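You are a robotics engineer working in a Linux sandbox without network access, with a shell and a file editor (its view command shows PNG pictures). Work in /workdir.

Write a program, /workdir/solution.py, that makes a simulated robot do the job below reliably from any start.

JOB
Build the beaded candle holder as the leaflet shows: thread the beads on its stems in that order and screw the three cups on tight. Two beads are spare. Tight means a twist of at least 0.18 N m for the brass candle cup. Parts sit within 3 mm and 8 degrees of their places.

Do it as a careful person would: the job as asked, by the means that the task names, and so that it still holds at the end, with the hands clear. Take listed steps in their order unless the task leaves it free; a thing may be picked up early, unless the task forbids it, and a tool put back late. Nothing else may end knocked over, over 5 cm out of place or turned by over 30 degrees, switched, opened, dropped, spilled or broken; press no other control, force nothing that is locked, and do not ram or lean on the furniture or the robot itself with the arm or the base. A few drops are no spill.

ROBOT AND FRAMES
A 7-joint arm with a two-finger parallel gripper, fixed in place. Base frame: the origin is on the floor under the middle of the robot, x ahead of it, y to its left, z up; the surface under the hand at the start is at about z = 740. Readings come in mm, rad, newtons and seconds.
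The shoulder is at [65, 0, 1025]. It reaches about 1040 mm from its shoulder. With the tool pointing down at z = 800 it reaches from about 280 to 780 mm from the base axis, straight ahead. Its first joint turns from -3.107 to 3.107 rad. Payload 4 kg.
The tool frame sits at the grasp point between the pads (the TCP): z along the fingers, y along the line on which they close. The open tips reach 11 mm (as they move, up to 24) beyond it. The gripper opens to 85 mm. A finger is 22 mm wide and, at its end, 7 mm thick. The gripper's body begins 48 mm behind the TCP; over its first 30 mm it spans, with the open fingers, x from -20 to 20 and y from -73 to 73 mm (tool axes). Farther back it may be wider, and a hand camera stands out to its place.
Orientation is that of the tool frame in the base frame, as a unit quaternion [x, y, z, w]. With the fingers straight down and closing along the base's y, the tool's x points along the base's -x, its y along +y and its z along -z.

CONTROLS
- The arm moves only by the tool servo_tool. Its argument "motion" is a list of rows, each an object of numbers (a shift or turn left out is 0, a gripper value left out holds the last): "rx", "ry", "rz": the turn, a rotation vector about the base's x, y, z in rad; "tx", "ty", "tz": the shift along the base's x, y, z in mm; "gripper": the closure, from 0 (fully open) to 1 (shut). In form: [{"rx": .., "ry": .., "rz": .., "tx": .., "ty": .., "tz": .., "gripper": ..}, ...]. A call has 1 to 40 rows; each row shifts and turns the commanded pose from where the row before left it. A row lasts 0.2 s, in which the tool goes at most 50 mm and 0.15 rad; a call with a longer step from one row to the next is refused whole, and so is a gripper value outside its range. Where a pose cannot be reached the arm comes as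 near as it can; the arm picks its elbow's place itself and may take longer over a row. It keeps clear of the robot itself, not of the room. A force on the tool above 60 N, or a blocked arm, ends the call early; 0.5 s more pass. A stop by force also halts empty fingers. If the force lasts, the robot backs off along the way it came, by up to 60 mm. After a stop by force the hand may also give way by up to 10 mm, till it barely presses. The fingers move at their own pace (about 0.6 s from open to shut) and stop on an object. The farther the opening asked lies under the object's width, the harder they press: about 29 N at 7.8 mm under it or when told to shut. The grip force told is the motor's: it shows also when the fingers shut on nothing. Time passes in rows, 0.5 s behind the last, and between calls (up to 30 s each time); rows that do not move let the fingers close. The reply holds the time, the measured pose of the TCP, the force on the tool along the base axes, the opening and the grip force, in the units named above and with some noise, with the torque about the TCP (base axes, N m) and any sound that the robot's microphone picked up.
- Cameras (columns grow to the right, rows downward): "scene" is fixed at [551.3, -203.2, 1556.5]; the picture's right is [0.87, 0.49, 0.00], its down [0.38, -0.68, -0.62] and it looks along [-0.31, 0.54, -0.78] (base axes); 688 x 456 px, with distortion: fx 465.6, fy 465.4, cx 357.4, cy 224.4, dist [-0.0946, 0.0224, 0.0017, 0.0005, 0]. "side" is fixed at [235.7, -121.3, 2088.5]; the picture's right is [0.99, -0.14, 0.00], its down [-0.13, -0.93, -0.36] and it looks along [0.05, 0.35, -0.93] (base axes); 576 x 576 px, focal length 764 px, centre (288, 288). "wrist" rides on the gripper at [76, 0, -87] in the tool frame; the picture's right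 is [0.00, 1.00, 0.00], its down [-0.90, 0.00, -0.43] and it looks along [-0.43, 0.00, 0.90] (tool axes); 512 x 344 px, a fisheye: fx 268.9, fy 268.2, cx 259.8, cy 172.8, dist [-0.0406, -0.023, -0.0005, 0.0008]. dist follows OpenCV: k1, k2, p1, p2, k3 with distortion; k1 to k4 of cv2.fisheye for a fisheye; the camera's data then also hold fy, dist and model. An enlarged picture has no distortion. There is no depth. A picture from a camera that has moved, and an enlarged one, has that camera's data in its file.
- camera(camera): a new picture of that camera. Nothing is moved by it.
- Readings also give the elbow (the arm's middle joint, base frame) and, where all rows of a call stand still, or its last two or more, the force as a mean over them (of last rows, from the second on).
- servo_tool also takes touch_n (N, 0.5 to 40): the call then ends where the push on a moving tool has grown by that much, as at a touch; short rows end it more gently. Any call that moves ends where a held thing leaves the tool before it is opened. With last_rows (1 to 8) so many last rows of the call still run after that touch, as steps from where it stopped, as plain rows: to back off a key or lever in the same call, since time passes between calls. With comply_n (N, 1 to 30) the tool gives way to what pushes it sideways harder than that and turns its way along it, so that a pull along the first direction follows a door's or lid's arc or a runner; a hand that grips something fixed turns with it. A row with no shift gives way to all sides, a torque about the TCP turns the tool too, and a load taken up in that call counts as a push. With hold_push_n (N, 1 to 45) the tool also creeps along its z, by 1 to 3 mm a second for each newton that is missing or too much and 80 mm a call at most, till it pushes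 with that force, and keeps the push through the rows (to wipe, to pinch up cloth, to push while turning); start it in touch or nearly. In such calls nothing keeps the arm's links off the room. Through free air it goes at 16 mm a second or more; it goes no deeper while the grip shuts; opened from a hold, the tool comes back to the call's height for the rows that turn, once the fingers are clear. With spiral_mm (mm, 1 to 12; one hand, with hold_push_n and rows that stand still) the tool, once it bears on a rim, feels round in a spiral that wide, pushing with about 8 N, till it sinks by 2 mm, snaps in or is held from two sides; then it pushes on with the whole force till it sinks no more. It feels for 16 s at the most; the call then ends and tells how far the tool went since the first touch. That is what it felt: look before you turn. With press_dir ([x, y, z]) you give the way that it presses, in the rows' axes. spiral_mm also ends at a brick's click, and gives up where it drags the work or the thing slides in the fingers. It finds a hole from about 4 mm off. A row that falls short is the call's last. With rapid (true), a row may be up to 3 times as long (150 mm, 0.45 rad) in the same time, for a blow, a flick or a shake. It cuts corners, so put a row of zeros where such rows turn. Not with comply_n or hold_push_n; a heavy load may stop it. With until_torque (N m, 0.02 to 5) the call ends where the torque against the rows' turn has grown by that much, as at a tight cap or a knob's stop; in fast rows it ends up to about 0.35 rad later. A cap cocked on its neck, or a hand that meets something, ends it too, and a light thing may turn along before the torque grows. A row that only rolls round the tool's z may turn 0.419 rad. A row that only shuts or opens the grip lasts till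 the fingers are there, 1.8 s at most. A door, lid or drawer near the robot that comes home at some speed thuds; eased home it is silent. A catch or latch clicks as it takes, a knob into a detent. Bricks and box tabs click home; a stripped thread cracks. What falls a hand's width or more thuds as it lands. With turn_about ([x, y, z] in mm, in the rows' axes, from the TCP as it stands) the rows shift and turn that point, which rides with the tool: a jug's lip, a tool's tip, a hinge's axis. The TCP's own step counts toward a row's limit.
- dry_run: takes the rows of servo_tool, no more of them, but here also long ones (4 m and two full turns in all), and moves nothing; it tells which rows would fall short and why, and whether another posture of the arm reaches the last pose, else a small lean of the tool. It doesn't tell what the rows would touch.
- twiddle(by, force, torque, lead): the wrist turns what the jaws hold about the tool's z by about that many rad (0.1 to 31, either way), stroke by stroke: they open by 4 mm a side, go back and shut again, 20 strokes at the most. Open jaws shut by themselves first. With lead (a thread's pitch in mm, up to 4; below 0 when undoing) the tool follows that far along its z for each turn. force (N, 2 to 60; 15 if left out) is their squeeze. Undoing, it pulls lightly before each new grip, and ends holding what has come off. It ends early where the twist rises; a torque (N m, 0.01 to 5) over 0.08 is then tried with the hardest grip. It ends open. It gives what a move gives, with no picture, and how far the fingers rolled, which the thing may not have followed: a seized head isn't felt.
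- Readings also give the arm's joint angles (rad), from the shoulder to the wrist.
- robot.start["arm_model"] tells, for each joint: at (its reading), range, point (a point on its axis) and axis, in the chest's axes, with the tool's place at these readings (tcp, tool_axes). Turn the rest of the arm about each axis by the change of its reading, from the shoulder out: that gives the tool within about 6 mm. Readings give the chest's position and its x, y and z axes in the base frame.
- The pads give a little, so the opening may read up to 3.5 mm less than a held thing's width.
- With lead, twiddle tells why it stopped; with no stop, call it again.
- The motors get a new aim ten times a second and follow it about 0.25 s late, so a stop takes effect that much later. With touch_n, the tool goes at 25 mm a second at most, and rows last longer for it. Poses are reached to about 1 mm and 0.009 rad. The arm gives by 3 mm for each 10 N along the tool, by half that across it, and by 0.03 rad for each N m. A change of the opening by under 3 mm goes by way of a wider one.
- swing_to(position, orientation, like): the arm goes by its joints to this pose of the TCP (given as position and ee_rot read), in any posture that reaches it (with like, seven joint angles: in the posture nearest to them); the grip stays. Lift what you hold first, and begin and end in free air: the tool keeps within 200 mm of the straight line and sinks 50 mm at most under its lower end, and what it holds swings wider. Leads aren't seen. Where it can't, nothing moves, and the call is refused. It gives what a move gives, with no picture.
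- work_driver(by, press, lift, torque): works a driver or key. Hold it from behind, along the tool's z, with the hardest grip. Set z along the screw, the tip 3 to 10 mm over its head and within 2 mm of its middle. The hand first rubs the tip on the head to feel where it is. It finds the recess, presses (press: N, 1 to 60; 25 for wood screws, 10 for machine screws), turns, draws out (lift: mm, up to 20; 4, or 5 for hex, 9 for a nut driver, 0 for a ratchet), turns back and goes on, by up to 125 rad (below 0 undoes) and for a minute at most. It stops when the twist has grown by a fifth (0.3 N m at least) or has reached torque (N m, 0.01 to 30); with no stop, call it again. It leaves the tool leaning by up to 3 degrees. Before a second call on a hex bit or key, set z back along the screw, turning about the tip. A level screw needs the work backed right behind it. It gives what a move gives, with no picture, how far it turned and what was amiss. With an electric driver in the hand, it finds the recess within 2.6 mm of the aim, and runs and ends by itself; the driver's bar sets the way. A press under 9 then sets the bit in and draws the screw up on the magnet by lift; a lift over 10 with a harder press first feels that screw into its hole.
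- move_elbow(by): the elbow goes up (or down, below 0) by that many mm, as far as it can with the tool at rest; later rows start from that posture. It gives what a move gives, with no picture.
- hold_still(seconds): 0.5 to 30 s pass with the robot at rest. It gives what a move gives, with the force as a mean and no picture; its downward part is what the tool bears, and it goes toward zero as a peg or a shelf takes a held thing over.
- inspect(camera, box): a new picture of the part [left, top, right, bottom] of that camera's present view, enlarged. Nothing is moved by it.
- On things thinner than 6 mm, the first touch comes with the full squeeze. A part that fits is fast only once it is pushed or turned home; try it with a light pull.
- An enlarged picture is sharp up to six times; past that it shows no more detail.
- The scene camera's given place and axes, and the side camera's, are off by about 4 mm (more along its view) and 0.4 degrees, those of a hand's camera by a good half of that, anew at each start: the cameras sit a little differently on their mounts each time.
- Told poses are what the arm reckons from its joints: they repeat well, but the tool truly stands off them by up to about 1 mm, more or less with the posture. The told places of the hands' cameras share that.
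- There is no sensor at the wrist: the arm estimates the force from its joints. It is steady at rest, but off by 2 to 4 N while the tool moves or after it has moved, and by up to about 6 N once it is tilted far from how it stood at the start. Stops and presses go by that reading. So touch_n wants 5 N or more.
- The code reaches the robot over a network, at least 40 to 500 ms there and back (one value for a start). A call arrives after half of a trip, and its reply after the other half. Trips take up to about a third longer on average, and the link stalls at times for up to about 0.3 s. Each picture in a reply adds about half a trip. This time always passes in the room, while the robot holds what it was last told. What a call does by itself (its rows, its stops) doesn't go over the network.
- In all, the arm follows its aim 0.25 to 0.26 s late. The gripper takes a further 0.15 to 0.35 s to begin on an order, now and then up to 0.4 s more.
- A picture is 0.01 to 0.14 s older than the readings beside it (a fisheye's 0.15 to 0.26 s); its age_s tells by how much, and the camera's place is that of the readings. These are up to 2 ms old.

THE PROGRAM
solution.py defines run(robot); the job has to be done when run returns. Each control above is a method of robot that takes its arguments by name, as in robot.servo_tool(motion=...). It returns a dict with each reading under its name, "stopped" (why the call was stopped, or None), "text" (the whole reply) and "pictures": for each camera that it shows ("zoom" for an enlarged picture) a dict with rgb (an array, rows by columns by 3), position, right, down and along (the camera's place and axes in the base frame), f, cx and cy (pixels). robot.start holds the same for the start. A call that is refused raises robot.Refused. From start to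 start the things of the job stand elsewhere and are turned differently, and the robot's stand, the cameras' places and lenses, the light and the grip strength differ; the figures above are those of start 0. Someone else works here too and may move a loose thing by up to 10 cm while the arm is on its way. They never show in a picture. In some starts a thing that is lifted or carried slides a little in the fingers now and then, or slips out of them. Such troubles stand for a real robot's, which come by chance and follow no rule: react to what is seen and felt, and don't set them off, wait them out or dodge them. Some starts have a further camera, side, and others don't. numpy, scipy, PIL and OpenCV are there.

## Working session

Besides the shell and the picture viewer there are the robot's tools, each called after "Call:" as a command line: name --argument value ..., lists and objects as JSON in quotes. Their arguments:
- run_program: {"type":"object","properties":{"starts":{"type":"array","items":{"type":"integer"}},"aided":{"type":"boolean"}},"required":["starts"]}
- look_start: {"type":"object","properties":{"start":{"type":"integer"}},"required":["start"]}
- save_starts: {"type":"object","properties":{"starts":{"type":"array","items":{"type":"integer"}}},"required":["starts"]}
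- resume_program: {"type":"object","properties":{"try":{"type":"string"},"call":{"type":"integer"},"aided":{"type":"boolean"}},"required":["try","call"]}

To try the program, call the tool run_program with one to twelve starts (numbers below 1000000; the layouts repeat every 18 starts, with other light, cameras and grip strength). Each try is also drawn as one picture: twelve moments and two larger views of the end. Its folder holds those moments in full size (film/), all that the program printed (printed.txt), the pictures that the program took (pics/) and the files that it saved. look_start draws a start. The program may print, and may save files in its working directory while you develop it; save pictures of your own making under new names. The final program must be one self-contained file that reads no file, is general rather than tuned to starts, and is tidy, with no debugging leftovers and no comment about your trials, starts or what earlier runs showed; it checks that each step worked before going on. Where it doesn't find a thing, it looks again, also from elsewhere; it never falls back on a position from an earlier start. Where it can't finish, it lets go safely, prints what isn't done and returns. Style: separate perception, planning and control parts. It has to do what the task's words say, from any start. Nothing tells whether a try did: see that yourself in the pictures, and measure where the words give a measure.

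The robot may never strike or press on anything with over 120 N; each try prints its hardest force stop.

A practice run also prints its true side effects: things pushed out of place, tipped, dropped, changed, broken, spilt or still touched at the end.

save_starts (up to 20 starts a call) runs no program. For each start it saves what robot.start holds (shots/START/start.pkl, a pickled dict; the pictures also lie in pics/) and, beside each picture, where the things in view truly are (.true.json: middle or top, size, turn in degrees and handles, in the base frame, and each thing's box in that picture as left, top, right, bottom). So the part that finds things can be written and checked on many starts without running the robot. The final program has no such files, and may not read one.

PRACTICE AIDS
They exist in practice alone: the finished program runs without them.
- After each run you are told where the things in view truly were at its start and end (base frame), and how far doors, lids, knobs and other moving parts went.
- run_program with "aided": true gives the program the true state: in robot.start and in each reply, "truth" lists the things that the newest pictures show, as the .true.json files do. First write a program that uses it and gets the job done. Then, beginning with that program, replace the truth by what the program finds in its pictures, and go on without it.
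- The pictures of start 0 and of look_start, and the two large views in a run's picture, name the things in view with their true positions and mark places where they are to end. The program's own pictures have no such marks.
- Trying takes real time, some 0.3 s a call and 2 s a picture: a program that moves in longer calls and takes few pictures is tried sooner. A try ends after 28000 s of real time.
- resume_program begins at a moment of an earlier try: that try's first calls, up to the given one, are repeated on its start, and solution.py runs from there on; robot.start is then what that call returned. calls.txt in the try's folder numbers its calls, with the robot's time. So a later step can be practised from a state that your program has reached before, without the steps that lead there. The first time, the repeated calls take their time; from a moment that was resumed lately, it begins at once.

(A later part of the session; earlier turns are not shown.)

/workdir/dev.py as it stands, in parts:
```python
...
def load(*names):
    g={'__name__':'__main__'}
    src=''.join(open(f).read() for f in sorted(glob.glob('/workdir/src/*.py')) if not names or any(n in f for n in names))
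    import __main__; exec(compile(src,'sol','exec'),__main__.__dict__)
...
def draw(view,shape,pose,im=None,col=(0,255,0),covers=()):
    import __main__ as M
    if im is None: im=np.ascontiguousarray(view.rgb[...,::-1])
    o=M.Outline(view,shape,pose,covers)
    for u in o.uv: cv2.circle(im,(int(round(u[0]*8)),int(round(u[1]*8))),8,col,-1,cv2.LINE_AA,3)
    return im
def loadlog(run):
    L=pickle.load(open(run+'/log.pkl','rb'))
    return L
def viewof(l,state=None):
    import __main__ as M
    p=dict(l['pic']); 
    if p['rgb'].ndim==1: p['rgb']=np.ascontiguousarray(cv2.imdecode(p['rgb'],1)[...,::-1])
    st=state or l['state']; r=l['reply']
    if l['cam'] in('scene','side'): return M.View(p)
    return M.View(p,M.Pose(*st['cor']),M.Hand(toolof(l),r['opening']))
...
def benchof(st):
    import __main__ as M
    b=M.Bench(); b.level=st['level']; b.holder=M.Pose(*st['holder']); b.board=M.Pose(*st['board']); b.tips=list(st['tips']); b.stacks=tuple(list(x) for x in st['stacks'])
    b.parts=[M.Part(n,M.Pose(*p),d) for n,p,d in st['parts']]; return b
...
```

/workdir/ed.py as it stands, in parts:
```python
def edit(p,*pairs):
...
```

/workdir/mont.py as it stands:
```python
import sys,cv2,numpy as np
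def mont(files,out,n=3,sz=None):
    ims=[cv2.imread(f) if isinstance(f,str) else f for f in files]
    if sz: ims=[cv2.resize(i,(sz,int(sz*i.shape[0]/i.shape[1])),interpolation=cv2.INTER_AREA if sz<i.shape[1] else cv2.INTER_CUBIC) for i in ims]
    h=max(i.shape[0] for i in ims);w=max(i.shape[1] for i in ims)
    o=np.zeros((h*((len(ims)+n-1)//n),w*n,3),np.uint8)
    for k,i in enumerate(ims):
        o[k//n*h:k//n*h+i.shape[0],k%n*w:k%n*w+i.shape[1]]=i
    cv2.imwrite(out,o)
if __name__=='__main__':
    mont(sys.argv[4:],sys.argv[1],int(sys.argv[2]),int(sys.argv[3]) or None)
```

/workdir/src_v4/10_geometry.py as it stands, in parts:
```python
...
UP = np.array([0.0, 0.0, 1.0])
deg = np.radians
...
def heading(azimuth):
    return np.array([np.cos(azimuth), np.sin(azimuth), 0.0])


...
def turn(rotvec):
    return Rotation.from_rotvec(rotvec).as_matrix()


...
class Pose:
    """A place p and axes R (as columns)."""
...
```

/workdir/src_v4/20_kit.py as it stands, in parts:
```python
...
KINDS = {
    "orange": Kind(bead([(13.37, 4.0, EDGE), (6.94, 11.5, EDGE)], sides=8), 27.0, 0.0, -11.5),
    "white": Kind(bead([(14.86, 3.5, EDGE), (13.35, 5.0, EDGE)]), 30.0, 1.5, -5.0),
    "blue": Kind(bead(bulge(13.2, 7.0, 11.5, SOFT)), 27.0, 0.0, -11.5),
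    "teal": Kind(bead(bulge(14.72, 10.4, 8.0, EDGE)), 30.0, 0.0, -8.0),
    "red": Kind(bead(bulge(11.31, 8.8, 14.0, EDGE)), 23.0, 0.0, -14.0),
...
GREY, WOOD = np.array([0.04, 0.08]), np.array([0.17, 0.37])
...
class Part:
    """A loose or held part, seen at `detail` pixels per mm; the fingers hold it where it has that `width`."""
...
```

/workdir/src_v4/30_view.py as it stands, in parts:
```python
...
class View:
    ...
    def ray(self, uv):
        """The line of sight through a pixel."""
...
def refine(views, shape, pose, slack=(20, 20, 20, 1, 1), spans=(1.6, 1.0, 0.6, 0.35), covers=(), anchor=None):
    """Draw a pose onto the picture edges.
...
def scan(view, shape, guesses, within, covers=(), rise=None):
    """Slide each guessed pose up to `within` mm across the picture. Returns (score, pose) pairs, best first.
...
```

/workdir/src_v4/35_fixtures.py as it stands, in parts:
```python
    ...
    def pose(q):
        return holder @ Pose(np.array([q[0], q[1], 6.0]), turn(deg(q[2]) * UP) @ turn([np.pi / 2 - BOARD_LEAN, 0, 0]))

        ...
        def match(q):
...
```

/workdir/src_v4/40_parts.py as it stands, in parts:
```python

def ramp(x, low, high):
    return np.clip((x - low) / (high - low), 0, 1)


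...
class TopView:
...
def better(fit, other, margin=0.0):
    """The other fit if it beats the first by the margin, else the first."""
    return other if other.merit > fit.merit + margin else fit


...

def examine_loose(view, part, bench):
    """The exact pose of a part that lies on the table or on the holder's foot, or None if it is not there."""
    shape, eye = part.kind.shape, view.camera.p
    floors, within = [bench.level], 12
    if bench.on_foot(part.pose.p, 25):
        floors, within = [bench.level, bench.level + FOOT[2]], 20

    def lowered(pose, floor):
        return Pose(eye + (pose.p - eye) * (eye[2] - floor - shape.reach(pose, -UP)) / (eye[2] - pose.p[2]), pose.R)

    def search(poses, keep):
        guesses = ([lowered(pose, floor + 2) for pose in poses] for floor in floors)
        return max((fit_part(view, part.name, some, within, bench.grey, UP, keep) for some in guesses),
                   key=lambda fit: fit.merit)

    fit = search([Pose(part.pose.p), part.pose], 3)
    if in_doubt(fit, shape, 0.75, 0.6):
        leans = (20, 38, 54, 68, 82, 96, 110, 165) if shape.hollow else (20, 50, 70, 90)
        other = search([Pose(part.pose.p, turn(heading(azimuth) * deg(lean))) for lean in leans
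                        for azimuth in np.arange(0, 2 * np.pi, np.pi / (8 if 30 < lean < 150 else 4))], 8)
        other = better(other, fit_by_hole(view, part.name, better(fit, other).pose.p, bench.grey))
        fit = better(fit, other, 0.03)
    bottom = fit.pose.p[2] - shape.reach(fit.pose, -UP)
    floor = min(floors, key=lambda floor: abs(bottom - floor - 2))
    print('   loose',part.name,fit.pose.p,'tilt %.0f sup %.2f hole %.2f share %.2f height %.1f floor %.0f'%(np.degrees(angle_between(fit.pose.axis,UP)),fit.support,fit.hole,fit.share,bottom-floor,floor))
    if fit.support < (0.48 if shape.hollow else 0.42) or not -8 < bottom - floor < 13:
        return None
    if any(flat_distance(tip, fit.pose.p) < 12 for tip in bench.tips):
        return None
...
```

View /workdir/v/a.png

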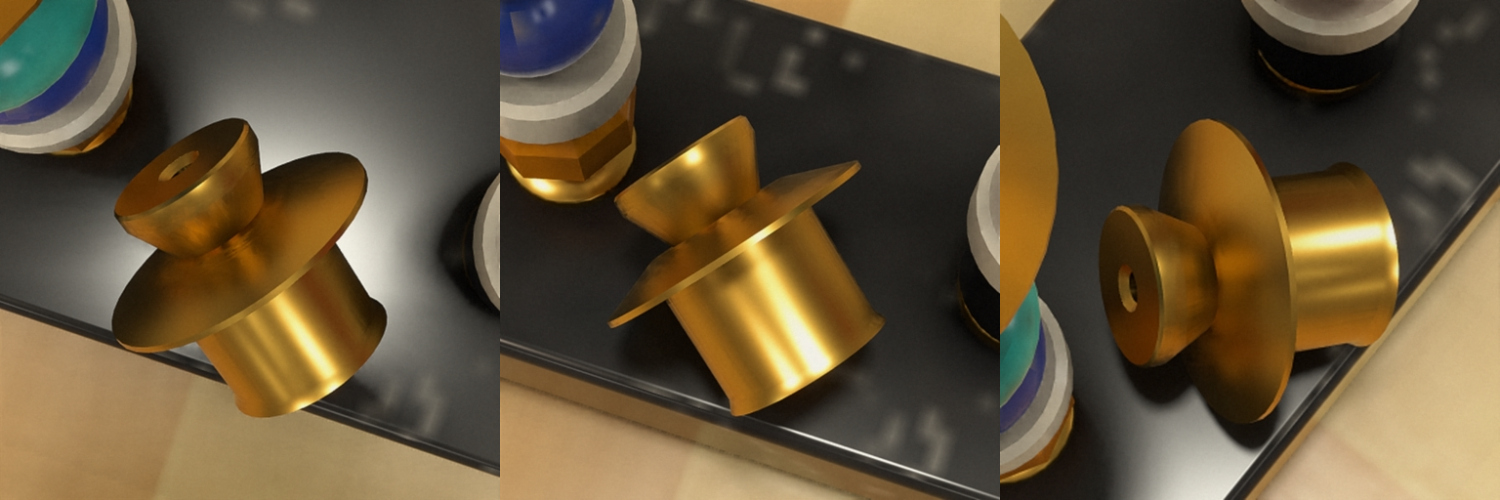

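```bash
cd /workdir && cat src/30_view.py
```

```text
# ======================================================================================
# Perception
# ======================================================================================

class View:
    """A picture with its camera. For the hand camera, `hand` holds the boxes that hide things."""

    def __init__(self, picture, correction=None, hand=None):
        self.rgb = np.asarray(picture["rgb"])
        self.size = np.array(self.rgb.shape[1::-1])
        axes = np.column_stack([picture["right"], picture["down"], picture["along"]])
        self.told = Pose(np.array(picture["position"], float), Rotation.from_matrix(axes).as_matrix())
        self.camera = self.told if correction is None else self.told @ correction
        self.focal = np.array([picture["f"], picture.get("fy", picture["f"])], float)
        self.centre = np.array([picture["cx"], picture["cy"]], float) - 0.5
        self.model, self.dist = picture.get("model"), picture.get("dist")
        self.hand = hand
        self._slopes, self._layers = {}, {}

    def project(self, points, camera=None):
        q = (camera or self.camera).to_local(points)
        if self.model == "fisheye":
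            off = np.hypot(q[..., 0], q[..., 1]) + 1e-9
            t, k = np.arctan2(off, q[..., 2]), self.dist
            t = np.minimum(t, 1.5)
            bent = t * (1 + k[0] * t ** 2 + k[1] * t ** 4 + k[2] * t ** 6 + k[3] * t ** 8)
            xy = q[..., :2] * (bent / off)[..., None]
        else:
            xy = q[..., :2] / np.maximum(q[..., 2:], 1e-3)
            if self.model == "radial":
                r2 = np.minimum((xy ** 2).sum(-1, keepdims=True), 2.0)
                xy = xy * (1 + self.dist[0] * r2 + self.dist[1] * r2 ** 2)
        return xy * self.focal + self.centre

    def ray(self, uv):
        """The line of sight through a pixel."""
        target = (np.asarray(uv, float) - self.centre) / self.focal
        xy = target.copy()
        for _ in range(12):
            off = np.linalg.norm(xy) + 1e-9
            local = np.r_[xy / off * np.sin(off), np.cos(off)] if self.model == "fisheye" else np.r_[xy, 1]
            ray = self.camera.R @ local
            xy += target - (self.project(self.camera.p + 100 * ray) - self.centre) / self.focal
        return unit(ray)

    def inside(self, uv, margin=1):
        ok = ((uv >= margin) & (uv <= self.size - 1 - margin)).all(-1)
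        if self.model == "fisheye":
            ok &= np.linalg.norm((uv - self.centre) / self.focal, axis=-1) < 0.9
        return ok

    def unhidden(self, points, margin=0.7):
        if self.hand is None:
            return np.ones(points.shape[:-1], bool)
        return ~self.hand.hides(self.camera.p, points, margin)

    def scale(self, point):
        """Pixels per mm at a point."""
        depth = self.camera.to_local(point)
        return self.focal[0] / max(1.0, np.linalg.norm(depth) if self.model == "fisheye" else depth[2])

    def slopes(self, blur):
        """Relative gradients along u and along v of the brightness and of two colour differences."""
        if blur not in self._slopes:
            rgb = self.rgb.astype(np.float32)
            fine, level = cv2.GaussianBlur(rgb, (0, 0), blur), cv2.GaussianBlur(rgb, (0, 0), 4 * blur) + 14
            mix = np.array([[1 / 3, 1 / 3, 1 / 3], [1, -1, 0], [0, 1, -1]], np.float32)
            self._slopes[blur] = [cv2.transform(cv2.Sobel(fine, cv2.CV_32F, *d, scale=blur / 8) / level, mix)
                                  for d in ((1, 0), (0, 1))]
        return self._slopes[blur]

    def edge_layers(self, shrink):
        """Edge strength from 0 to 1 across eight directions, in a reduced picture."""
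        if shrink not in self._layers:
            along_u, along_v = (cv2.resize(g, None, fx=shrink, fy=shrink, interpolation=cv2.INTER_AREA)
                                for g in self.slopes(1.2 if shrink > 0.4 else 2.4))
            across = np.array([np.linalg.norm(along_u * np.cos(a) + along_v * np.sin(a), axis=-1)
                               for a in np.arange(8) * np.pi / 8], np.float32)
            strength = across.max(0) + 1e-6
            layers = (across / strength) ** 6 * strength ** 2 / (strength ** 2 + 0.025 ** 2)
            self._layers[shrink] = np.array([cv2.GaussianBlur(layer, (0, 0), 0.8) for layer in layers])
        return self._layers[shrink]


def sample(image, uv):
    """Bilinear samples of an image with up to four channels."""
    flat = np.asarray(uv, np.float32).reshape(-1, 2)
    pad = -len(flat) % 512
    grid = np.vstack([flat, np.zeros((pad, 2), np.float32)]).reshape(-1, 512, 2)
    out = cv2.remap(image, grid, None, cv2.INTER_LINEAR, borderMode=cv2.BORDER_REPLICATE)
    return out.reshape(len(flat) + pad, -1)[:len(flat)].reshape(uv.shape[:-1] + image.shape[2:])


class Outline:
    """The edges that a shape at a pose shows in a view."""

    def __init__(self, view, shape, pose, covers=()):
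        eye = pose.to_local(view.camera.p)
        sight = unit(eye - shape.points)
        left, right = (sight * shape.left).sum(1), (sight * shape.right).sum(1)
        rim = left * right < 0
        keep = np.flatnonzero(rim | ((shape.marks > 0) & (np.maximum(left, right) > 0.08)))
        steps = np.arange(0.7, 2 * shape.radius, 0.7) if shape.hollow else np.array([0.7, 1.4, 2.1, 3, 4, 5, 7])
        keep = keep[~shape.contains(shape.points[keep, None] + sight[keep, None] * steps[:, None]).any(1)]
        self.whole = shape.lengths[keep].sum()
        world = pose.to_world(shape.points[keep])
        seen = view.inside(view.project(world), 3) & view.unhidden(world)
        for other, place in covers:
            ray = world[:, None] + unit(view.camera.p - world)[:, None] * np.arange(1.0, 70, 1.5)[:, None]
            seen &= ~other.contains(place.to_local(ray)).any(1)
        keep, world = keep[seen], world[seen]
        self.share = shape.lengths[keep].sum() / (self.whole + 1e-9)
        self.local = shape.points[keep]
        self.uv = view.project(world)
        along = view.project(world + 0.1 * shape.tangents[keep] @ pose.R.T) - self.uv
        self.normals = unit(along[:, ::-1] * [1, -1])
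        self.hole = shape.marks[keep] == Shape.HOLE
        self.end_on = abs(unit(eye)[2]) > np.cos(deg(27))
        outward = self.uv - view.project(pose.to_world(self.local * [0, 0, 1]))
        self.normals *= np.where((self.normals * outward).sum(1) < 0, -1, 1)[:, None]
        self.rim = rim[keep] & (np.hypot(*self.local.T[:2]) > (0 if shape.hollow else 4))
        shown = shape.lengths[keep] * np.minimum(1, np.linalg.norm(along, axis=1) * 10 / view.scale(pose.p))
        self.weights = shown * np.where(self.hole, 2.5, np.where(self.rim, 1.0, 0.5))

    def response(self, view, uv, blur):
        """How strongly the picture changes across each edge; uv has shape (edges, samples, 2).

        A hole is dark, unless it is seen end on and lets the light through.
        """
        along_u, along_v = view.slopes(blur)
        across = sample(along_u, uv) * self.normals[:, None, :1] + sample(along_v, uv) * self.normals[:, None, 1:]
        dark_inside = self.hole[:, None] & (not self.end_on)
        return np.where(dark_inside, np.maximum(across[..., 0], 0), np.linalg.norm(across, axis=-1))

    def nearest_edges(self, view, span, blur):
        """For each edge point: the offset along its normal to the best picture edge, and its strength."""
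        offsets = np.linspace(-span, span, 2 * int(min(2 * span / blur, 20)) + 1)
        response = self.response(view, self.uv[:, None] + self.normals[:, None] * offsets[:, None], blur)
        inner = response[:, 1:-1]
        peaks = np.where((inner >= response[:, :-2]) & (inner > response[:, 2:]), inner, 0)
        best = (np.sqrt(peaks) * np.exp(-0.5 * (offsets[1:-1] / (0.7 * span)) ** 2)).argmax(1)
        rows = np.arange(len(best))
        before, at, after = (response[rows, best + k] for k in range(3))
        fine = np.clip((before - after) / (2 * np.minimum(before - 2 * at + after, -1e-9)), -0.5, 0.5)
        return offsets[best + 1] + fine * (offsets[1] - offsets[0]), peaks[rows, best]


@dataclass
class Fit:
    """A fitted pose; support is the share of the shape's edges that the picture shows where expected."""
    pose: Pose
    support: float = 0.0
    share: float = 0.0
    hole: float = 0.0

    @property
    def merit(self):
        return self.support + 0.15 * self.hole + 0.3 * min(self.share, 0.8)


def nudged(pose, step):
    return Pose(pose.p + step[:3], pose.R @ turn(step[3:]))


def refine(views, shape, pose, slack=(20, 20, 20, 1, 1), spans=(1.6, 1.0, 0.6, 0.35), covers=(), anchor=None):
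    """Draw a pose onto the picture edges.

    slack holds the expected error of the anchor (the first pose, if left out): three
    lengths along the base axes, then tilt and spin.
    """
    anchor = anchor or pose
    stiffness = 1 / np.r_[slack[:4], slack[3], slack[4] if shape.faceted else 1e-3]
    for span in np.repeat(spans, 2):
        jacobians, misses, weights = [], [], []
        for view in views:
            outline = Outline(view, shape, pose, covers)
            if len(outline.uv) < 8:
                continue
            scale = view.scale(pose.p)
            pixels = max(span * scale, 2.5)
            offset, strength = outline.nearest_edges(view, pixels, 1.2 if pixels < 9 else 2.4)
            moves = [view.project(nudged(pose, step).to_world(outline.local)) - outline.uv for step in np.eye(6) * 1e-3]
            jacobians.append(np.column_stack([(m * outline.normals).sum(1) for m in moves]) * 1e3 / scale)
            misses.append(offset / scale)
            weights.append(outline.weights * strength / (strength + 0.03))
        if not misses:
            return Fit(pose)
        J, miss, weight = np.vstack(jacobians), np.concatenate(misses), np.concatenate(weights)
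        tilted = Rotation.from_matrix(pose.R.T @ swing(anchor.axis, pose.axis) @ pose.R)
        drift = np.r_[pose.p - anchor.p, tilted.as_rotvec()]
        step = np.zeros(6)
        for width in span * np.array([1.0, 0.5, 0.3, 0.2]):
            w = weight / (1 + ((miss - J @ step) / width) ** 2) ** 2 / span ** 2
            step = np.linalg.solve(J.T @ (J * w[:, None]) + np.diag(stiffness ** 2),
                                   J.T @ (w * miss) - stiffness ** 2 * drift)
        pose = nudged(pose, step)
    return judge(views, shape, pose, covers)


def judge(views, shape, pose, covers=()):
    hits, weights, holes, shares = [], [], [], []
    for view in views:
        outline = Outline(view, shape, pose, covers)
        shares.append(outline.share)
        if len(outline.uv) < 8:
            continue
        tolerance = max(0.15 * view.scale(pose.p), 1.0)
        offset, strength = outline.nearest_edges(view, 3 * tolerance, 1.2)
        hits.append(np.exp(-0.5 * (offset / tolerance) ** 2) * strength ** 2 / (strength ** 2 + 0.025 ** 2))
        weights.append(outline.weights)
        holes.append(outline.hole)
    if not hits:
        return Fit(pose)
    hit, weight, hole = np.concatenate(hits), np.concatenate(weights), np.concatenate(holes)
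    return Fit(pose, float(hit @ weight / weight.sum()), float(np.mean(shares)),
               float(hit[hole].mean()) if hole.sum() > 8 else 0.0)


def scan(view, shape, guesses, within, covers=(), rise=None):
    """Slide each guessed pose up to `within` mm across the picture. Returns (score, pose) pairs, best first.

    The poses slide in the plane across `rise`, or across the line of sight if that is left out.
    """
    middle = np.mean([guess.p for guess in guesses], axis=0)
    shrink = min(1.0, 2.0 / view.scale(middle))
    layers = view.edge_layers(round(shrink, 2))
    shrink, span = layers.shape[2] / view.size[0], int(within * view.scale(middle) * shrink) + 1
    layers = np.pad(layers, ((0, 0), (span, span), (span, span)))
    away = np.hypot(*np.mgrid[-span:span + 1, -span:span + 1]) / span
    results = []
    for guess in guesses:
        outline = Outline(view, shape, guess, covers)
        if len(outline.uv) < 8:
            continue
        cells = np.round((outline.uv + 0.5) * shrink - 0.5).astype(int)
        ways = np.round(np.arctan2(*outline.normals.T[::-1]) / np.pi * len(layers)).astype(int) % len(layers)
        total = np.zeros(away.shape, np.float32)
        for (u, v), way, weight in zip(cells, ways, outline.weights / outline.weights.sum()):
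            total += np.float32(weight) * layers[way, v:v + 2 * span + 1, u:u + 2 * span + 1]
        total *= 1 - 0.1 * away ** 2
        v, u = np.unravel_index(total.argmax(), total.shape)
        ray = view.ray(view.project(guess.p) + np.array([u - span, v - span]) / shrink)
        normal = ray if rise is None else rise
        place = view.camera.p + ray * ((guess.p - view.camera.p) @ normal) / (ray @ normal)
        results.append((float(total[v, u]), Pose(place, guess.R)))
    return sorted(results, key=lambda result: -result[0])
```

```bash
cd /workdir && cat src/20_kit.py
```

```text
# ======================================================================================
# The kit
# ======================================================================================

BORE = 2.5


class Shape:
    """A turned solid about its own z axis.

    The profile lists (radius, height, mark) from the bottom round the outside to the top.
    The mark tells how that ring shows in a picture: not by itself (SMOOTH), as an edge
    (CREASE) or as the edge of a dark hole (HOLE).
    """
    SMOOTH, CREASE, HOLE = 0, 1, 2

    def __init__(self, profile, sides=40, hollow=False):
        self.profile = np.array(profile, float)
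        self.sides, self.hollow, self.faceted = sides, hollow, sides < 12
        r, z, mark = self.profile.T
        self.radius, self.low, self.high = r.max(), z.min(), z.max()
        self.height = self.high - self.low
        angles = (np.arange(sides) + 0.5) * 2 * np.pi / sides
        grid = np.stack([np.outer(r, np.cos(angles)), np.outer(r, np.sin(angles)), np.outer(z, np.ones(sides))], -1)
        self.corners = grid.reshape(-1, 3)
        onward = np.roll(grid, -1, 1)
        normals = unit(np.cross(onward[:-1] - grid[:-1] + onward[1:] - grid[1:], grid[1:] - grid[:-1]))
        rings = [(grid[i], onward[i], normals[i - 1], normals[i], mark[i]) for i in range(1, len(r) - 1)]
        ribs = [(grid[i], grid[i + 1], np.roll(normals[i], 1, 0), normals[i],
                 self.CREASE if self.faceted and r[i] != r[i + 1] and z[i] != z[i + 1] and min(r[i:i + 2]) > 4
                 else self.SMOOTH) for i in range(len(r) - 1)]
        rows = []
        for start, end, left, right, kind in rings + ribs:
            pieces = max(1, round(np.linalg.norm(end[0] - start[0]) / 1.5))
            for share in (np.arange(pieces) + 0.5) / pieces:
                rows.append(np.column_stack([start + share * (end - start), unit(end - start), left, right,
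                                             np.full(sides, kind),
                                             np.linalg.norm(end - start, axis=1) / pieces]))
        rows = np.vstack(rows)
        self.points, self.tangents, self.left, self.right = np.split(rows[:, :12], 4, axis=1)
        self.marks, self.lengths = rows[:, 12], rows[:, 13]
        self.section = np.zeros((int(self.height * 5) + 3, int(self.radius * 5) + 3), np.uint8)
        outline = np.vstack([[0, z[0]], self.profile[:, :2], [0, z[-1]]]) - [0, self.low]
        cv2.fillPoly(self.section, [np.round(outline * 5 + [0, 1]).astype(np.int32)], 1)
        self.section = cv2.erode(self.section, np.ones((3, 3), np.uint8))

    def contains(self, points):
        row = np.clip(np.round((points[..., 2] - self.low) * 5 + 1), 0, self.section.shape[0] - 1)
        col = np.clip(np.round(np.hypot(points[..., 0], points[..., 1]) * 5), 0, self.section.shape[1] - 1)
        return self.section[row.astype(int), col.astype(int)] > 0

    def reach(self, pose, direction):
        """How far the solid extends from its middle in a direction."""
        return float((self.corners @ (pose.R.T @ direction)).max())


def bead(side, sides=40):
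    """A bead from the upper half of its side, listed from the waist to the top face."""
    top = side[-1][1]
    upper = side + [(BORE + 1, top, Shape.CREASE), (BORE, top - 1, Shape.HOLE), (BORE, top - 3, Shape.SMOOTH)]
    lower = [(r, -z, mark) for r, z, mark in reversed(upper) if z > 0]
    return Shape(lower + upper, sides)


def bulge(waist, face, top, mark):
    """A side that runs in a circular arc from the waist to the edge of the top face."""
    arc = ((waist - face) ** 2 + top ** 2) / (2 * (waist - face))
    angles = np.linspace(0, np.arcsin(min(1.0, top / arc)), 7)[:-1]
    return [(waist - arc * (1 - np.cos(a)), arc * np.sin(a), Shape.SMOOTH) for a in angles] + [(face, top, mark)]


@dataclass(frozen=True)
class Kind:
    """A sort of part. Along its axis, the pads take it at `hold` and the finger tips stay above `floor`."""
    shape: Shape
    width: float
    hold: float
    floor: float

    @property
    def ball(self):
        return float(np.linalg.norm(self.shape.corners, axis=1).max())


SOFT, EDGE = Shape.SMOOTH, Shape.CREASE
KINDS = {
    "orange": Kind(bead([(13.37, 4.0, EDGE), (6.94, 11.5, EDGE)], sides=8), 27.0, 0.0, -11.5),
    "white": Kind(bead([(14.86, 3.5, EDGE), (13.35, 5.0, EDGE)]), 30.0, 1.5, -5.0),
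    "blue": Kind(bead(bulge(13.2, 7.0, 11.5, SOFT)), 27.0, 0.0, -11.5),
    "teal": Kind(bead(bulge(14.72, 10.4, 8.0, EDGE)), 30.0, 0.0, -8.0),
    "red": Kind(bead(bulge(11.31, 8.8, 14.0, EDGE)), 23.0, 0.0, -14.0),
    "black": Kind(bead([(12.88, 8.5, EDGE), (11.4, 10.0, EDGE)]), 26.0, 0.0, -10.0),
    "green": Kind(bead(bulge(13.2, 7.0, 11.5, SOFT)), 27.0, 0.0, -11.5),
    "pink": Kind(bead(bulge(14.72, 10.4, 8.0, EDGE)), 30.0, 0.0, -8.0),
    "cup": Kind(Shape([(2.5, -17, SOFT), (2.5, -19, SOFT), (11.65, -19, SOFT), (11.65, -17, SOFT), (7.4, -9, SOFT),
                       (7.4, -8, SOFT), (22.85, -4.2, EDGE), (22.85, -3.0, EDGE), (13.3, -5.6, EDGE), (13.3, 17, SOFT),
                       (14.45, 19, EDGE), (11.8, 19, EDGE), (11.0, -5, SOFT), (0.01, -5, SOFT)], hollow=True),
                28.0, 17.0, -2.0),
}
CUP_NUT = Kind(KINDS["cup"].shape, 23.3, -18.0, -7.0)
STEM_TIP = Shape([(2, -20, SOFT), (2, -12.1, EDGE), (2, -1.05, EDGE), (1, 0, EDGE), (0.01, 0, SOFT)], sides=24)

# The leaflet's steps: what goes on the left, middle and right stem. The green and the pink bead are spare.
STEPS = [("orange", "black", "orange"),
         ("white", "white", "white"),
         ("blue", "red", "blue"),
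         ("teal", "teal", "teal"),
         ("red", "orange", "red"),
         (None, "blue", None),
         ("cup", "cup", "cup")]

# Colours as logarithms of red over green and of green over blue. Hues are angles about grey in that plane:
# the middle and half width in degrees, then the least saturation. The brass cups have the orange beads' hue.
GREY, WOOD = np.array([0.04, 0.08]), np.array([0.17, 0.37])
HUES = {"red": (20, 22, 0.4), "orange": (70, 16, 0.47), "green": (138, 22, 0.25), "teal": (183, 20, 0.25),
        "blue": (256, 25, 0.2), "pink": (-18, 20, 0.15)}

TABLE, MAT = 740.0, 5.0
WORK_AREA = (610.0, 290.0)
FOOT = (256.0, 77.0, 26.0)
STEM_PITCH, STEM_HEIGHTS, COLLAR_HEIGHT = 85.0, (140.0, 160.0, 140.0), 30.0
THREAD_PITCH, THREAD_TURN, CUP_LEAD_IN, TIGHT = 0.7, 25.0, 8.0, 0.18
BOARD, BOARD_LEAN = (420.0, 297.0), deg(30)
BOARD_PANEL = (9.0, 192.0, 16.0, 70.0)


@dataclass(eq=False)
class Part:
    """A loose or held part, seen at `detail` pixels per mm; the fingers hold it where it has that `width`."""
    name: str
    pose: Pose
    detail: float = 0.0
    votes: dict = field(default_factory=dict)
    failures: int = 0
    width: float = 0.0

    @property
    def kind(self):
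        return KINDS[self.name]


def end_toward(direction, name, pose):
    """A bead is the same from both ends: the same pose with its axis toward that side. A cup's pose stays."""
    if name != "cup" and pose.axis @ direction < 0:
        return Pose(pose.p, pose.R @ turn([np.pi, 0, 0]))
    return pose


def grid(xs, ys, height=0.0):
    x, y = np.meshgrid(xs, ys)
    return np.stack([x, y, np.full(x.shape, height)], -1)


def balls_at(points, radius):
    points = np.reshape(points, (-1, 3))
    return np.column_stack([points, np.full(len(points), radius)])


class Bench:
    """What is known to stand on the table.

    The holder's frame lies on the table, with x along the row of stems and y away from the robot.
    """

    def __init__(self):
        self.level = TABLE
        self.holder = self.board = None
        self.tips = []
        self.stacks = ([], [], [])
        self.parts = []
        self.spots = {}
        self.grey = GREY

    def set_holder(self, pose):
        self.holder = Pose(np.r_[pose.p[:2], self.level], pose.R)
        self.tips = [self.holder.to_world([(i - 1) * STEM_PITCH, 0, height]) for i, height in enumerate(STEM_HEIGHTS)]

    def stack_top(self, stem, count=None):
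        filled = sum(KINDS[name].shape.height for name in self.stacks[stem][:count])
        return self.tips[stem][2] - STEM_HEIGHTS[stem] + COLLAR_HEIGHT + filled

    def seat(self, stem, index=-1):
        """The place of one part of a stack; of the last one, unless another is named."""
        height = KINDS[self.stacks[stem][index]].shape.height
        return Pose(np.r_[self.tips[stem][:2], self.stack_top(stem, index) + height / 2])

    def top_part(self, stem):
        """The shape and place of the last part of a stack, as a list that is empty for a bare stem."""
        return [(KINDS[name].shape, self.seat(stem)) for name in self.stacks[stem][-1:]]

    def on_foot(self, points, margin=0.0):
        return (np.abs(self.holder.to_local(points)[..., :2]) < np.array(FOOT[:2]) / 2 + margin).all(-1)

    def nearest_wall(self, point):
        """A point and the outward normal of the foot's side that is nearest to a point."""
        local, half = self.holder.to_local(point)[:2], np.array(FOOT[:2]) / 2
        side = int(np.argmax(np.abs(local) - half))
        normal = self.holder.R[:, side] * np.sign(local[side])
        return self.holder.p + normal * half[side], normal

    def note_spots(self, points):
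        """Remember bare points of the table that lie among the parts, and so not near its edge."""
        corners = [part.pose.p[:2] for part in self.parts] + [tip[:2] for tip in self.tips]
        hull = cv2.convexHull(np.array(corners, np.float32))
        for point in points:
            if cv2.pointPolygonTest(hull, point[:2].tolist(), True) > 20:
                self.spots[tuple(point[:2] // 30)] = point

    def in_work_area(self, points):
        return (np.abs(self.holder.to_local(points)[..., :2]) < WORK_AREA).all(-1)

    def behind_board(self, eye, points):
        """Whether each point lies behind the leaflet's board, or is hidden by it from the eye."""
        start, ends = self.board.to_local(eye), self.board.to_local(points) - [0, 0, 6]
        crossing = start + (ends - start) * (start[2] / (start[2] - ends[..., 2:] + 1e-9))
        hidden = (np.abs(crossing[..., 0]) < BOARD[0] / 2 + 8) & (crossing[..., 1] < BOARD[1] + 8)
        return (ends[..., 2] < 0) & (hidden | (np.abs(ends[..., 0]) < BOARD[0] / 2 + 8))

    def stem_balls(self, stem):
        tip = self.tips[stem]
        top = self.stack_top(stem, 0)
        balls = [balls_at([tip - UP * down for down in np.arange(1, tip[2] - top, 5)], 3.0),
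                 balls_at(np.r_[tip[:2], top - 10], 13.0)]
        balls += [balls_at(self.seat(stem, i).p, KINDS[name].ball + 1) for i, name in enumerate(self.stacks[stem])]
        return np.vstack(balls)

    def board_balls(self):
        if self.board is None:
            return np.zeros((0, 4))
        face = grid(np.linspace(-1, 1, 18) * (BOARD[0] / 2 - 8), np.linspace(8, BOARD[1] - 8, 13), -9.0)
        return balls_at(self.board.to_world(face), 20.0)

    def foot_balls(self):
        """Large balls that fill the top of the foot, and small ones that line its edge."""
        length, width, height = FOOT
        inner = grid(np.linspace(-1, 1, 25) * (length / 2 - 8), np.linspace(-1, 1, 7) * (width / 2 - 8), height - 8)
        rim = grid(np.linspace(-1, 1, 51) * (length / 2 - 2), np.linspace(-1, 1, 16) * (width / 2 - 2), height - 2)
        rim = np.vstack([rim[0], rim[-1], rim[:, 0], rim[:, -1]])
        return np.vstack([balls_at(self.holder.to_world(inner), 8.0), balls_at(self.holder.to_world(rim), 2.5)])

    def without(self, part):
        """The same bench less one loose part."""
        bench = copy.copy(self)
        bench.parts = [other for other in self.parts if other is not part]
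        return bench

    def balls(self):
        """Everything that stands on the table, as balls (x, y, z, radius)."""
        if self.holder is None:
            return np.zeros((0, 4))
        loose = [balls_at(part.pose.p, part.kind.ball + 1.5) for part in self.parts]
        return np.vstack([self.foot_balls(), self.board_balls(), *loose, *map(self.stem_balls, range(3))])
```

```bash
cd /workdir && cat > t60.py <<'EOF'
from dev import *; load()
from mont import mont
import io,contextlib
run='runs/050_start26'; L=loadlog(run)
S=pickle.load(open(run+'/states.pkl','rb'))
zs=[l for l in L if l.get('pic') is not None and l['n']>790 and l['cam'] not in ('wrist','scene','side')]
print([(l['n'],l['cam']) for l in L if l.get('pic') is not None and l['n']>790][:60])
ims=[]
for l in [l for l in L if l.get('pic') is not None and l['n']>790 and l['pic'].get('model') is None and l['cam']!='side']:
    v=viewof(l); b=benchof(l['state'])
    P=np.array([321.5,527,786.8])
    best=None
    ranked=scan(v,KINDS['cup'].shape,[Pose(P,turn(heading(a)*deg(lean))) for lean in (105,110,115) for a in np.radians(np.arange(0,360,6))],8,rise=UP)
    fits=[refine([v],KINDS['cup'].shape,p) for _,p in ranked[:6]]
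    f=max(fits,key=lambda f:f.merit)
    print(l['n'],f.pose.p,f.pose.axis,f.support,f.share)
    ims.append(draw(v,KINDS['cup'].shape,f.pose))
mont(ims[-3:],'v/a.png',3,660)
EOF
python3 t60.py
```

```text
[(792, 'zoom'), (795, 'wrist'), (796, 'zoom'), (801, 'zoom'), (803, 'zoom'), (807, 'zoom'), (810, 'wrist'), (812, 'wrist'), (814, 'wrist'), (816, 'wrist'), (818, 'wrist'), (820, 'wrist'), (822, 'wrist'), (824, 'wrist'), (826, 'wrist'), (828, 'wrist'), (830, 'wrist'), (832, 'wrist'), (834, 'wrist'), (836, 'wrist'), (838, 'zoom'), (840, 'zoom'), (844, 'zoom'), (846, 'wrist'), (848, 'wrist'), (850, 'wrist'), (852, 'wrist'), (854, 'wrist'), (856, 'wrist'), (858, 'wrist'), (860, 'wrist'), (862, 'wrist'), (864, 'wrist'), (866, 'wrist'), (868, 'wrist'), (870, 'wrist'), (873, 'wrist'), (875, 'wrist'), (877, 'wrist'), (879, 'zoom'), (881, 'zoom'), (885, 'zoom'), (887, 'wrist'), (889, 'wrist'), (891, 'wrist'), (893, 'wrist'), (895, 'wrist'), (897, 'wrist'), (899, 'wrist'), (901, 'wrist'), (903, 'wrist'), (905, 'wrist'), (907, 'wrist'), (909, 'wrist'), (911, 'zoom'), (913, 'zoom'), (917, 'zoom'), (919, 'scene'), (920, 'zoom')]
792 [334.66 525.34 792.74] [-0.9  -0.04 -0.43] 0.5285206095755632 0.34511231330473874
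796 [322.09 526.93 786.94] [ 0.14 -0.91 -0.38] 0.674113675629934 0.9999999999969156
801 [322.19 527.12 786.16] [ 0.14 -0.92 -0.38] 0.7052773289151741 0.9999999999971572
803 [322.36 527.11 787.08] [ 0.14 -0.91 -0.38] 0.6721674482157499 0.9999999999969028
807 [321.5  527.56 786.22] [ 0.14 -0.91 -0.38] 0.6861874431293331 0.9999999999971662
838 [322.09 527.15 786.22] [ 0.14 -0.91 -0.38] 0.7117867531902632 0.999999999997169
840 [322.03 527.25 786.85] [ 0.14 -0.91 -0.38] 0.6820074123634075 0.999999999996944
844 [322.   527.1  785.81] [ 0.14 -0.91 -0.38] 0.6790108458568368 0.9999999999971659
879 [322.35 527.28 786.18] [ 0.14 -0.91 -0.38] 0.7060316403291484 0.9999999999971572
881 [322.02 527.19 786.74] [ 0.14 -0.91 -0.38] 0.6748010925241094 0.999999999996944
885 [321.81 527.45 785.9 ] [ 0.14 -0.91 -0.38] 0.6906219266313569 0.9999999999971659
911 [322.11 527.25 786.24] [ 0.14 -0.91 -0.38] 0.7112425748552779 0.9999999999971572
913 [321.77 527.14 786.66] [ 0.14 -0.91 -0.38] 0.6607188133842038 0.999999999996944
917 [321.63 527.63 786.14] [ 0.14 -0.91 -0.38] 0.6809349048316838 0.9999999999971472
920 [317.93 536.14 785.84] [ 0.65 -0.56 -0.51] 0.5062372105445432 0.9999999999967962
```

View /workdir/v/a.png

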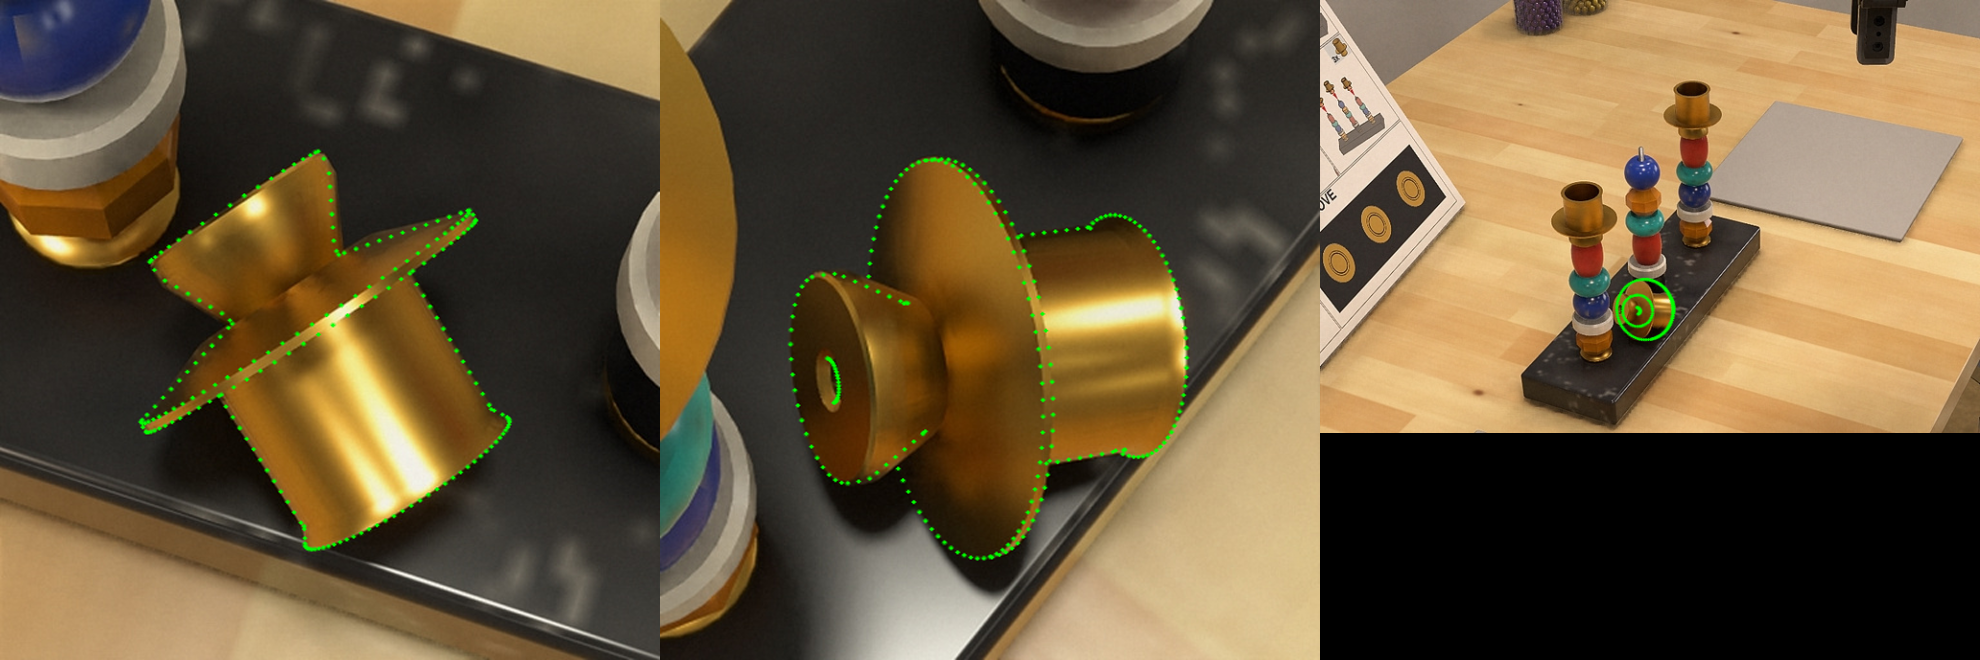

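```bash
cd /workdir && cp -r src src_v5 && python3 - <<'EOF'
from ed import edit
edit('src/40_parts.py',
("""        leans = (20, 38, 54, 68, 82, 96, 110, 165) if shape.hollow else (20, 50, 70, 90)
        other = search([Pose(part.pose.p, turn(heading(azimuth) * deg(lean))) for lean in leans
                        for azimuth in np.arange(0, 2 * np.pi, np.pi / (8 if 30 < lean < 150 else 4))], 8)
""","""        other = search([Pose(part.pose.p, axes) for axes in leanings(CUP_LEANS if shape.hollow else BEAD_LEANS)], 8)
        other = better(other, search([Pose(other.pose.p, other.pose.R @ axes) for axes in leanings(NEAR_LEANS)], 3))
"""),
('''def examine_loose(view, part, bench):''','''def leanings(counts):
    """Turns that lean an axis by each of the angles, to so many sides."""
    return [turn(heading(2 * np.pi * side / sides) * deg(lean))
            for lean, sides in counts.items() for side in range(sides)]


def examine_loose(view, part, bench):'''),
('''def ramp(x, low, high):''','''# Leans of a fallen part's axis in degrees, each with the number of sides to try. A cup rests at 54 or 110 degrees.
BEAD_LEANS = {20: 8, 50: 16, 70: 16, 90: 16}
CUP_LEANS = {20: 8, 38: 16, 54: 32, 68: 16, 82: 16, 96: 16, 111: 40, 165: 8}
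NEAR_LEANS = {0: 1, 6: 6, 12: 10}


def ramp(x, low, high):'''))
EOF
cat > t61.py <<'EOF'
from dev import *; load()
import time
run='runs/050_start26'; L=loadlog(run)
for l in [l for l in L if l.get('pic') is not None and 795<l['n']<918 and l['cam']=='zoom']:
    v=viewof(l); b=benchof(l['state']); b.grey=l['state'].get('grey',GREY)
    # where the zoom is aimed
    c=v.ray(v.size/2); p=v.camera.p+c*(775-v.camera.p[2])/c[2]
    t=time.time(); pose=examine_loose(v,Part('cup',Pose(p)),b); print(l['n'],pose is not None,'%.1f s'%(time.time()-t))
EOF
python3 t61.py
```

```text
   loose cup [322.09 526.94 786.9 ] tilt 113 sup 0.65 hole 0.00 share 1.00 height 0.3 floor 766
796 True 1.9 s
   loose cup [322.18 527.12 786.16] tilt 112 sup 0.71 hole 0.00 share 1.00 height -0.3 floor 766
801 True 1.9 s
   loose cup [322.38 527.12 787.07] tilt 112 sup 0.66 hole 0.00 share 1.00 height 0.5 floor 766
803 True 2.0 s
   loose cup [321.49 527.56 786.24] tilt 112 sup 0.67 hole 0.00 share 1.00 height -0.3 floor 766
807 True 1.9 s
   loose cup [322.09 527.15 786.21] tilt 112 sup 0.73 hole 0.00 share 1.00 height -0.3 floor 766
838 True 1.9 s
   loose cup [322.07 527.25 786.88] tilt 113 sup 0.65 hole 0.00 share 1.00 height 0.3 floor 766
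840 True 1.9 s
   loose cup [322.03 527.1  785.76] tilt 112 sup 0.68 hole 0.00 share 1.00 height -0.8 floor 766
844 True 1.9 s
   loose cup [322.36 527.28 786.22] tilt 112 sup 0.73 hole 0.00 share 1.00 height -0.3 floor 766
879 True 1.9 s
   loose cup [322.05 527.19 786.74] tilt 112 sup 0.66 hole 0.00 share 1.00 height 0.2 floor 766
881 True 1.9 s
   loose cup [321.81 527.45 785.91] tilt 112 sup 0.68 hole 0.00 share 1.00 height -0.7 floor 766
885 True 1.8 s
   loose cup [322.13 527.24 786.35] tilt 112 sup 0.73 hole 0.00 share 1.00 height -0.2 floor 766
911 True 1.8 s
   loose cup [321.82 527.15 786.65] tilt 112 sup 0.65 hole 0.00 share 1.00 height 0.1 floor 766
913 True 1.8 s
   loose cup [321.64 527.63 786.14] tilt 112 sup 0.68 hole 0.00 share 1.00 height -0.4 floor 766
917 True 1.9 s
```

```bash
cd /workdir && grep -n "no longer" runs/050_start21/log.txt | head -3; sed -n '/no longer/,+14p' runs/050_start21/log.txt | head -50 | cut -c1-200; echo; grep -n "sup 0.00" runs/050_start25/log.txt | head
```

```text
34:  TROUBLE the orange part is no longer where it was
124:  TROUBLE the white part is no longer where it was
126:  TROUBLE the white part is no longer where it was
  TROUBLE the orange part is no longer where it was
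   loose orange [409.60 263.57 753.30] tilt 0 sup 0.89 hole 0.00 share 1.00 height 1.8 floor 740
   grasp cost 0.4 tilt 0 swivel -7
   grip 26.8 40.9 [-0.13 -0.31 -0.23]
   held [ 1.29 -0.14 12.58] [-0.00  0.01 -1.00] moved 1.6 0deg sup 0.84 hole 0.00 share 0.95
   held [ 1.41 -0.11 12.86] [-0.01  0.01 -1.00] moved 0.3 0deg sup 0.80 hole 0.00 share 0.95
   tip [-0.06  0.44  0.00] sup 0.62 share 1.00 tilt 0 depth 52
   held [ 1.25  0.11 12.47] [-0.00  0.01 -1.00] moved 0.5 0deg sup 0.71 hole 0.00 share 0.94
   inserted depth 52.4 of 52.0 [-0.21 -0.50] lean 0.2 [0.6, 0.6, -1.3]
   stack orange [0.01 0.17 3.45] along 0.3 sup 0.74 hole 0.00
  settled orange 2 3.445105115394104 t 137.7
== black 1 call 91
   loose black [361.03 376.05 751.75] tilt 0 sup 0.79 hole 0.84 share 1.00 height 1.7 floor 740
   grasp cost 0.3 tilt 0 swivel -6
   grip 25.9 41.1 [-0.18 -0.02 -0.39]
  TROUBLE the white part is no longer where it was
   untwist [0.485, 0.405, -0.421, 1.145, 0.166, 1.616, -0.129]
  TROUBLE the white part is no longer where it was
   elbow 30
survey [('blue', np.float64(3.2)), ('blue', np.float64(3.9)), ('blue', np.float64(4.4)), ('cup', np.float64(5.0)), ('cup', np.float64(5.2)), ('cup', np.float64(7.6)), ('green', np.float64(6.7)), ('ora
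   suspect white [597.33 254.94 771.00] 1.00
   loose white [568.32 263.95 799.95] tilt 1 sup 0.79 hole 0.64 share 0.53 height 28.8 floor 766
   elbow 32
   untwist [0.009, 0.483, -0.796, 1.124, -2.798, -1.662, 2.871]
   loose white [602.89 250.39 787.62] tilt 87 sup 0.39 hole 0.00 share 1.00 height 6.6 floor 766
   suspect white [588.44 277.04 771.00] 0.65
   loose white [602.15 274.02 783.92] tilt 96 sup 0.30 hole 0.00 share 1.00 height 2.8 floor 766
   loose white [573.92 267.01 787.18] tilt 59 sup 0.28 hole 0.43 share 1.00 height 6.7 floor 766
   untwist [0.67, 0.38, 0.309, 1.157, -0.11, 1.621, 0.101]
   loose white [601.77 273.07 784.43] tilt 84 sup 0.41 hole 0.00 share 1.00 height 3.3 floor 766
  TROUBLE the white part is no longer where it was
   elbow 32
survey [('blue', np.float64(4.0)), ('blue', np.float64(5.0)), ('blue', np.float64(5.9)), ('cup', np.float64(7.0)), ('cup', np.float64(7.1)), ('cup', np.float64(8.5)), ('green', np.float64(9.6)), ('ora
   suspect white [597.37 254.89 771.00] 0.85
   loose white [571.68 266.36 790.20] tilt 12 sup 0.54 hole 0.37 share 0.61 height 16.6 floor 766
   elbow 35
   untwist [0.014, 0.476, -0.773, 1.129, -2.817, -1.655, 2.887]
   loose white [603.37 251.46 775.02] tilt 93 sup 0.43 hole 0.00 share 1.00 height -6.0 floor 766
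   elbow 54
  TROUBLE the white part is no longer where it was
survey [('blue', np.float64(4.8)), ('blue', np.float64(6.1)), ('blue', np.float64(7.7)), ('cup', np.float64(8.9)), ('cup', np.float64(9.4)), ('cup', np.float64(10.4)), ('green', np.float64(12.1)), ('o
   suspect white [589.30 277.54 771.00] 0.83
   elbow 27
   loose white [583.70 268.43 775.89] tilt 19 sup 0.26 hole 0.31 share 1.00 height 0.8 floor 766
   elbow 29
  TROUBLE the white part is no longer where it was
   elbow 33
survey [('blue', np.float64(5.6)), ('blue', np.float64(7.2)), ('blue', np.float64(9.2)), ('cup', np.float64(10.8)), ('cup', np.float64(11.3)), ('cup', np.float64(11.3)), ('green', np.float64(15.1)), (
   suspect white [465.58 358.67 746.50] 0.82
   loose white [473.21 359.60 756.65] tilt 90 sup 0.71 hole 0.00 share 1.00 height 1.8 floor 740

269:   loose blue [371.94 509.32 753.50] tilt 0 sup 0.00 hole 0.00 share 0.00 height 2.0 floor 740
271:   loose blue [371.96 509.32 753.50] tilt 0 sup 0.00 hole 0.00 share 0.00 height 2.0 floor 740
273:   loose blue [372.05 509.40 753.50] tilt 0 sup 0.00 hole 0.00 share 0.00 height 2.0 floor 740
283:   loose blue [371.80 509.30 753.50] tilt 0 sup 0.00 hole 0.00 share 0.00 height 2.0 floor 740
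285:   loose blue [371.47 509.18 753.50] tilt 0 sup 0.00 hole 0.00 share 0.00 height 2.0 floor 740
287:   loose blue [371.68 509.48 753.50] tilt 0 sup 0.00 hole 0.00 share 0.00 height 2.0 floor 740
```

```bash
cd /workdir && python3 - <<'EOF'
import glob,re,collections,numpy as np
d=collections.defaultdict(list)
for f in glob.glob('runs/0[345]*/log.txt'):
    if int(f[5:8])<33: continue
    L=open(f).read().split('\n')
    for i,l in enumerate(L):
        m=re.match(r'\s+loose (\w+) .*tilt (\d+) sup ([\d.]+)',l)
        if m and any('grip' in x for x in L[i+1:i+4]) and 'loose' not in L[i+1]:
            ok=any(x.strip().startswith('held') for x in L[i+1:i+6])
            d[m[1]].append((float(m[3]),int(m[2]),ok,f[5:-8]))
for k,v in d.items():
    v.sort(); print(k,len(v),v[:6])
EOF
```

```text
orange 149 [(0.74, 0, True, '050_start30'), (0.76, 0, True, '050_start30'), (0.77, 0, True, '033_start61'), (0.77, 0, True, '050_start27'), (0.78, 0, True, '036_start78'), (0.78, 0, True, '048_start22')]
black 53 [(0.74, 0, True, '033_start64'), (0.74, 0, True, '033_start71'), (0.75, 0, False, '050_start29'), (0.75, 0, True, '033_start67'), (0.75, 0, True, '049_start25'), (0.76, 0, True, '033_start54')]
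white 195 [(0.64, 0, True, '049_start21'), (0.67, 1, True, '048_start20'), (0.69, 0, True, '049_start20'), (0.7, 0, True, '049_start20'), (0.7, 90, True, '050_start21'), (0.73, 11, True, '033_start70')]
blue 144 [(0.72, 0, True, '033_start67'), (0.72, 96, True, '036_start104'), (0.74, 1, True, '033_start61'), (0.74, 1, True, '033_start64'), (0.74, 1, True, '048_start19'), (0.74, 1, True, '049_start19')]
red 162 [(0.65, 2, True, '049_start18'), (0.76, 0, True, '033_start66'), (0.78, 0, True, '036_start76'), (0.78, 0, True, '050_start30'), (0.79, 0, True, '033_start64'), (0.79, 0, True, '045_start112')]
teal 156 [(0.46, 9, True, '050_start26'), (0.5, 1, True, '050_start28'), (0.71, 1, True, '036_start74'), (0.74, 17, True, '050_start25'), (0.75, 1, True, '036_start76'), (0.76, 1, True, '048_start22')]
cup 196 [(0.42, 164, True, '047_start24'), (0.43, 166, False, '047_start22'), (0.64, 112, True, '047_start19'), (0.67, 53, True, '047_start22'), (0.69, 112, True, '050_start27'), (0.7, 112, False, '047_start19')]
```

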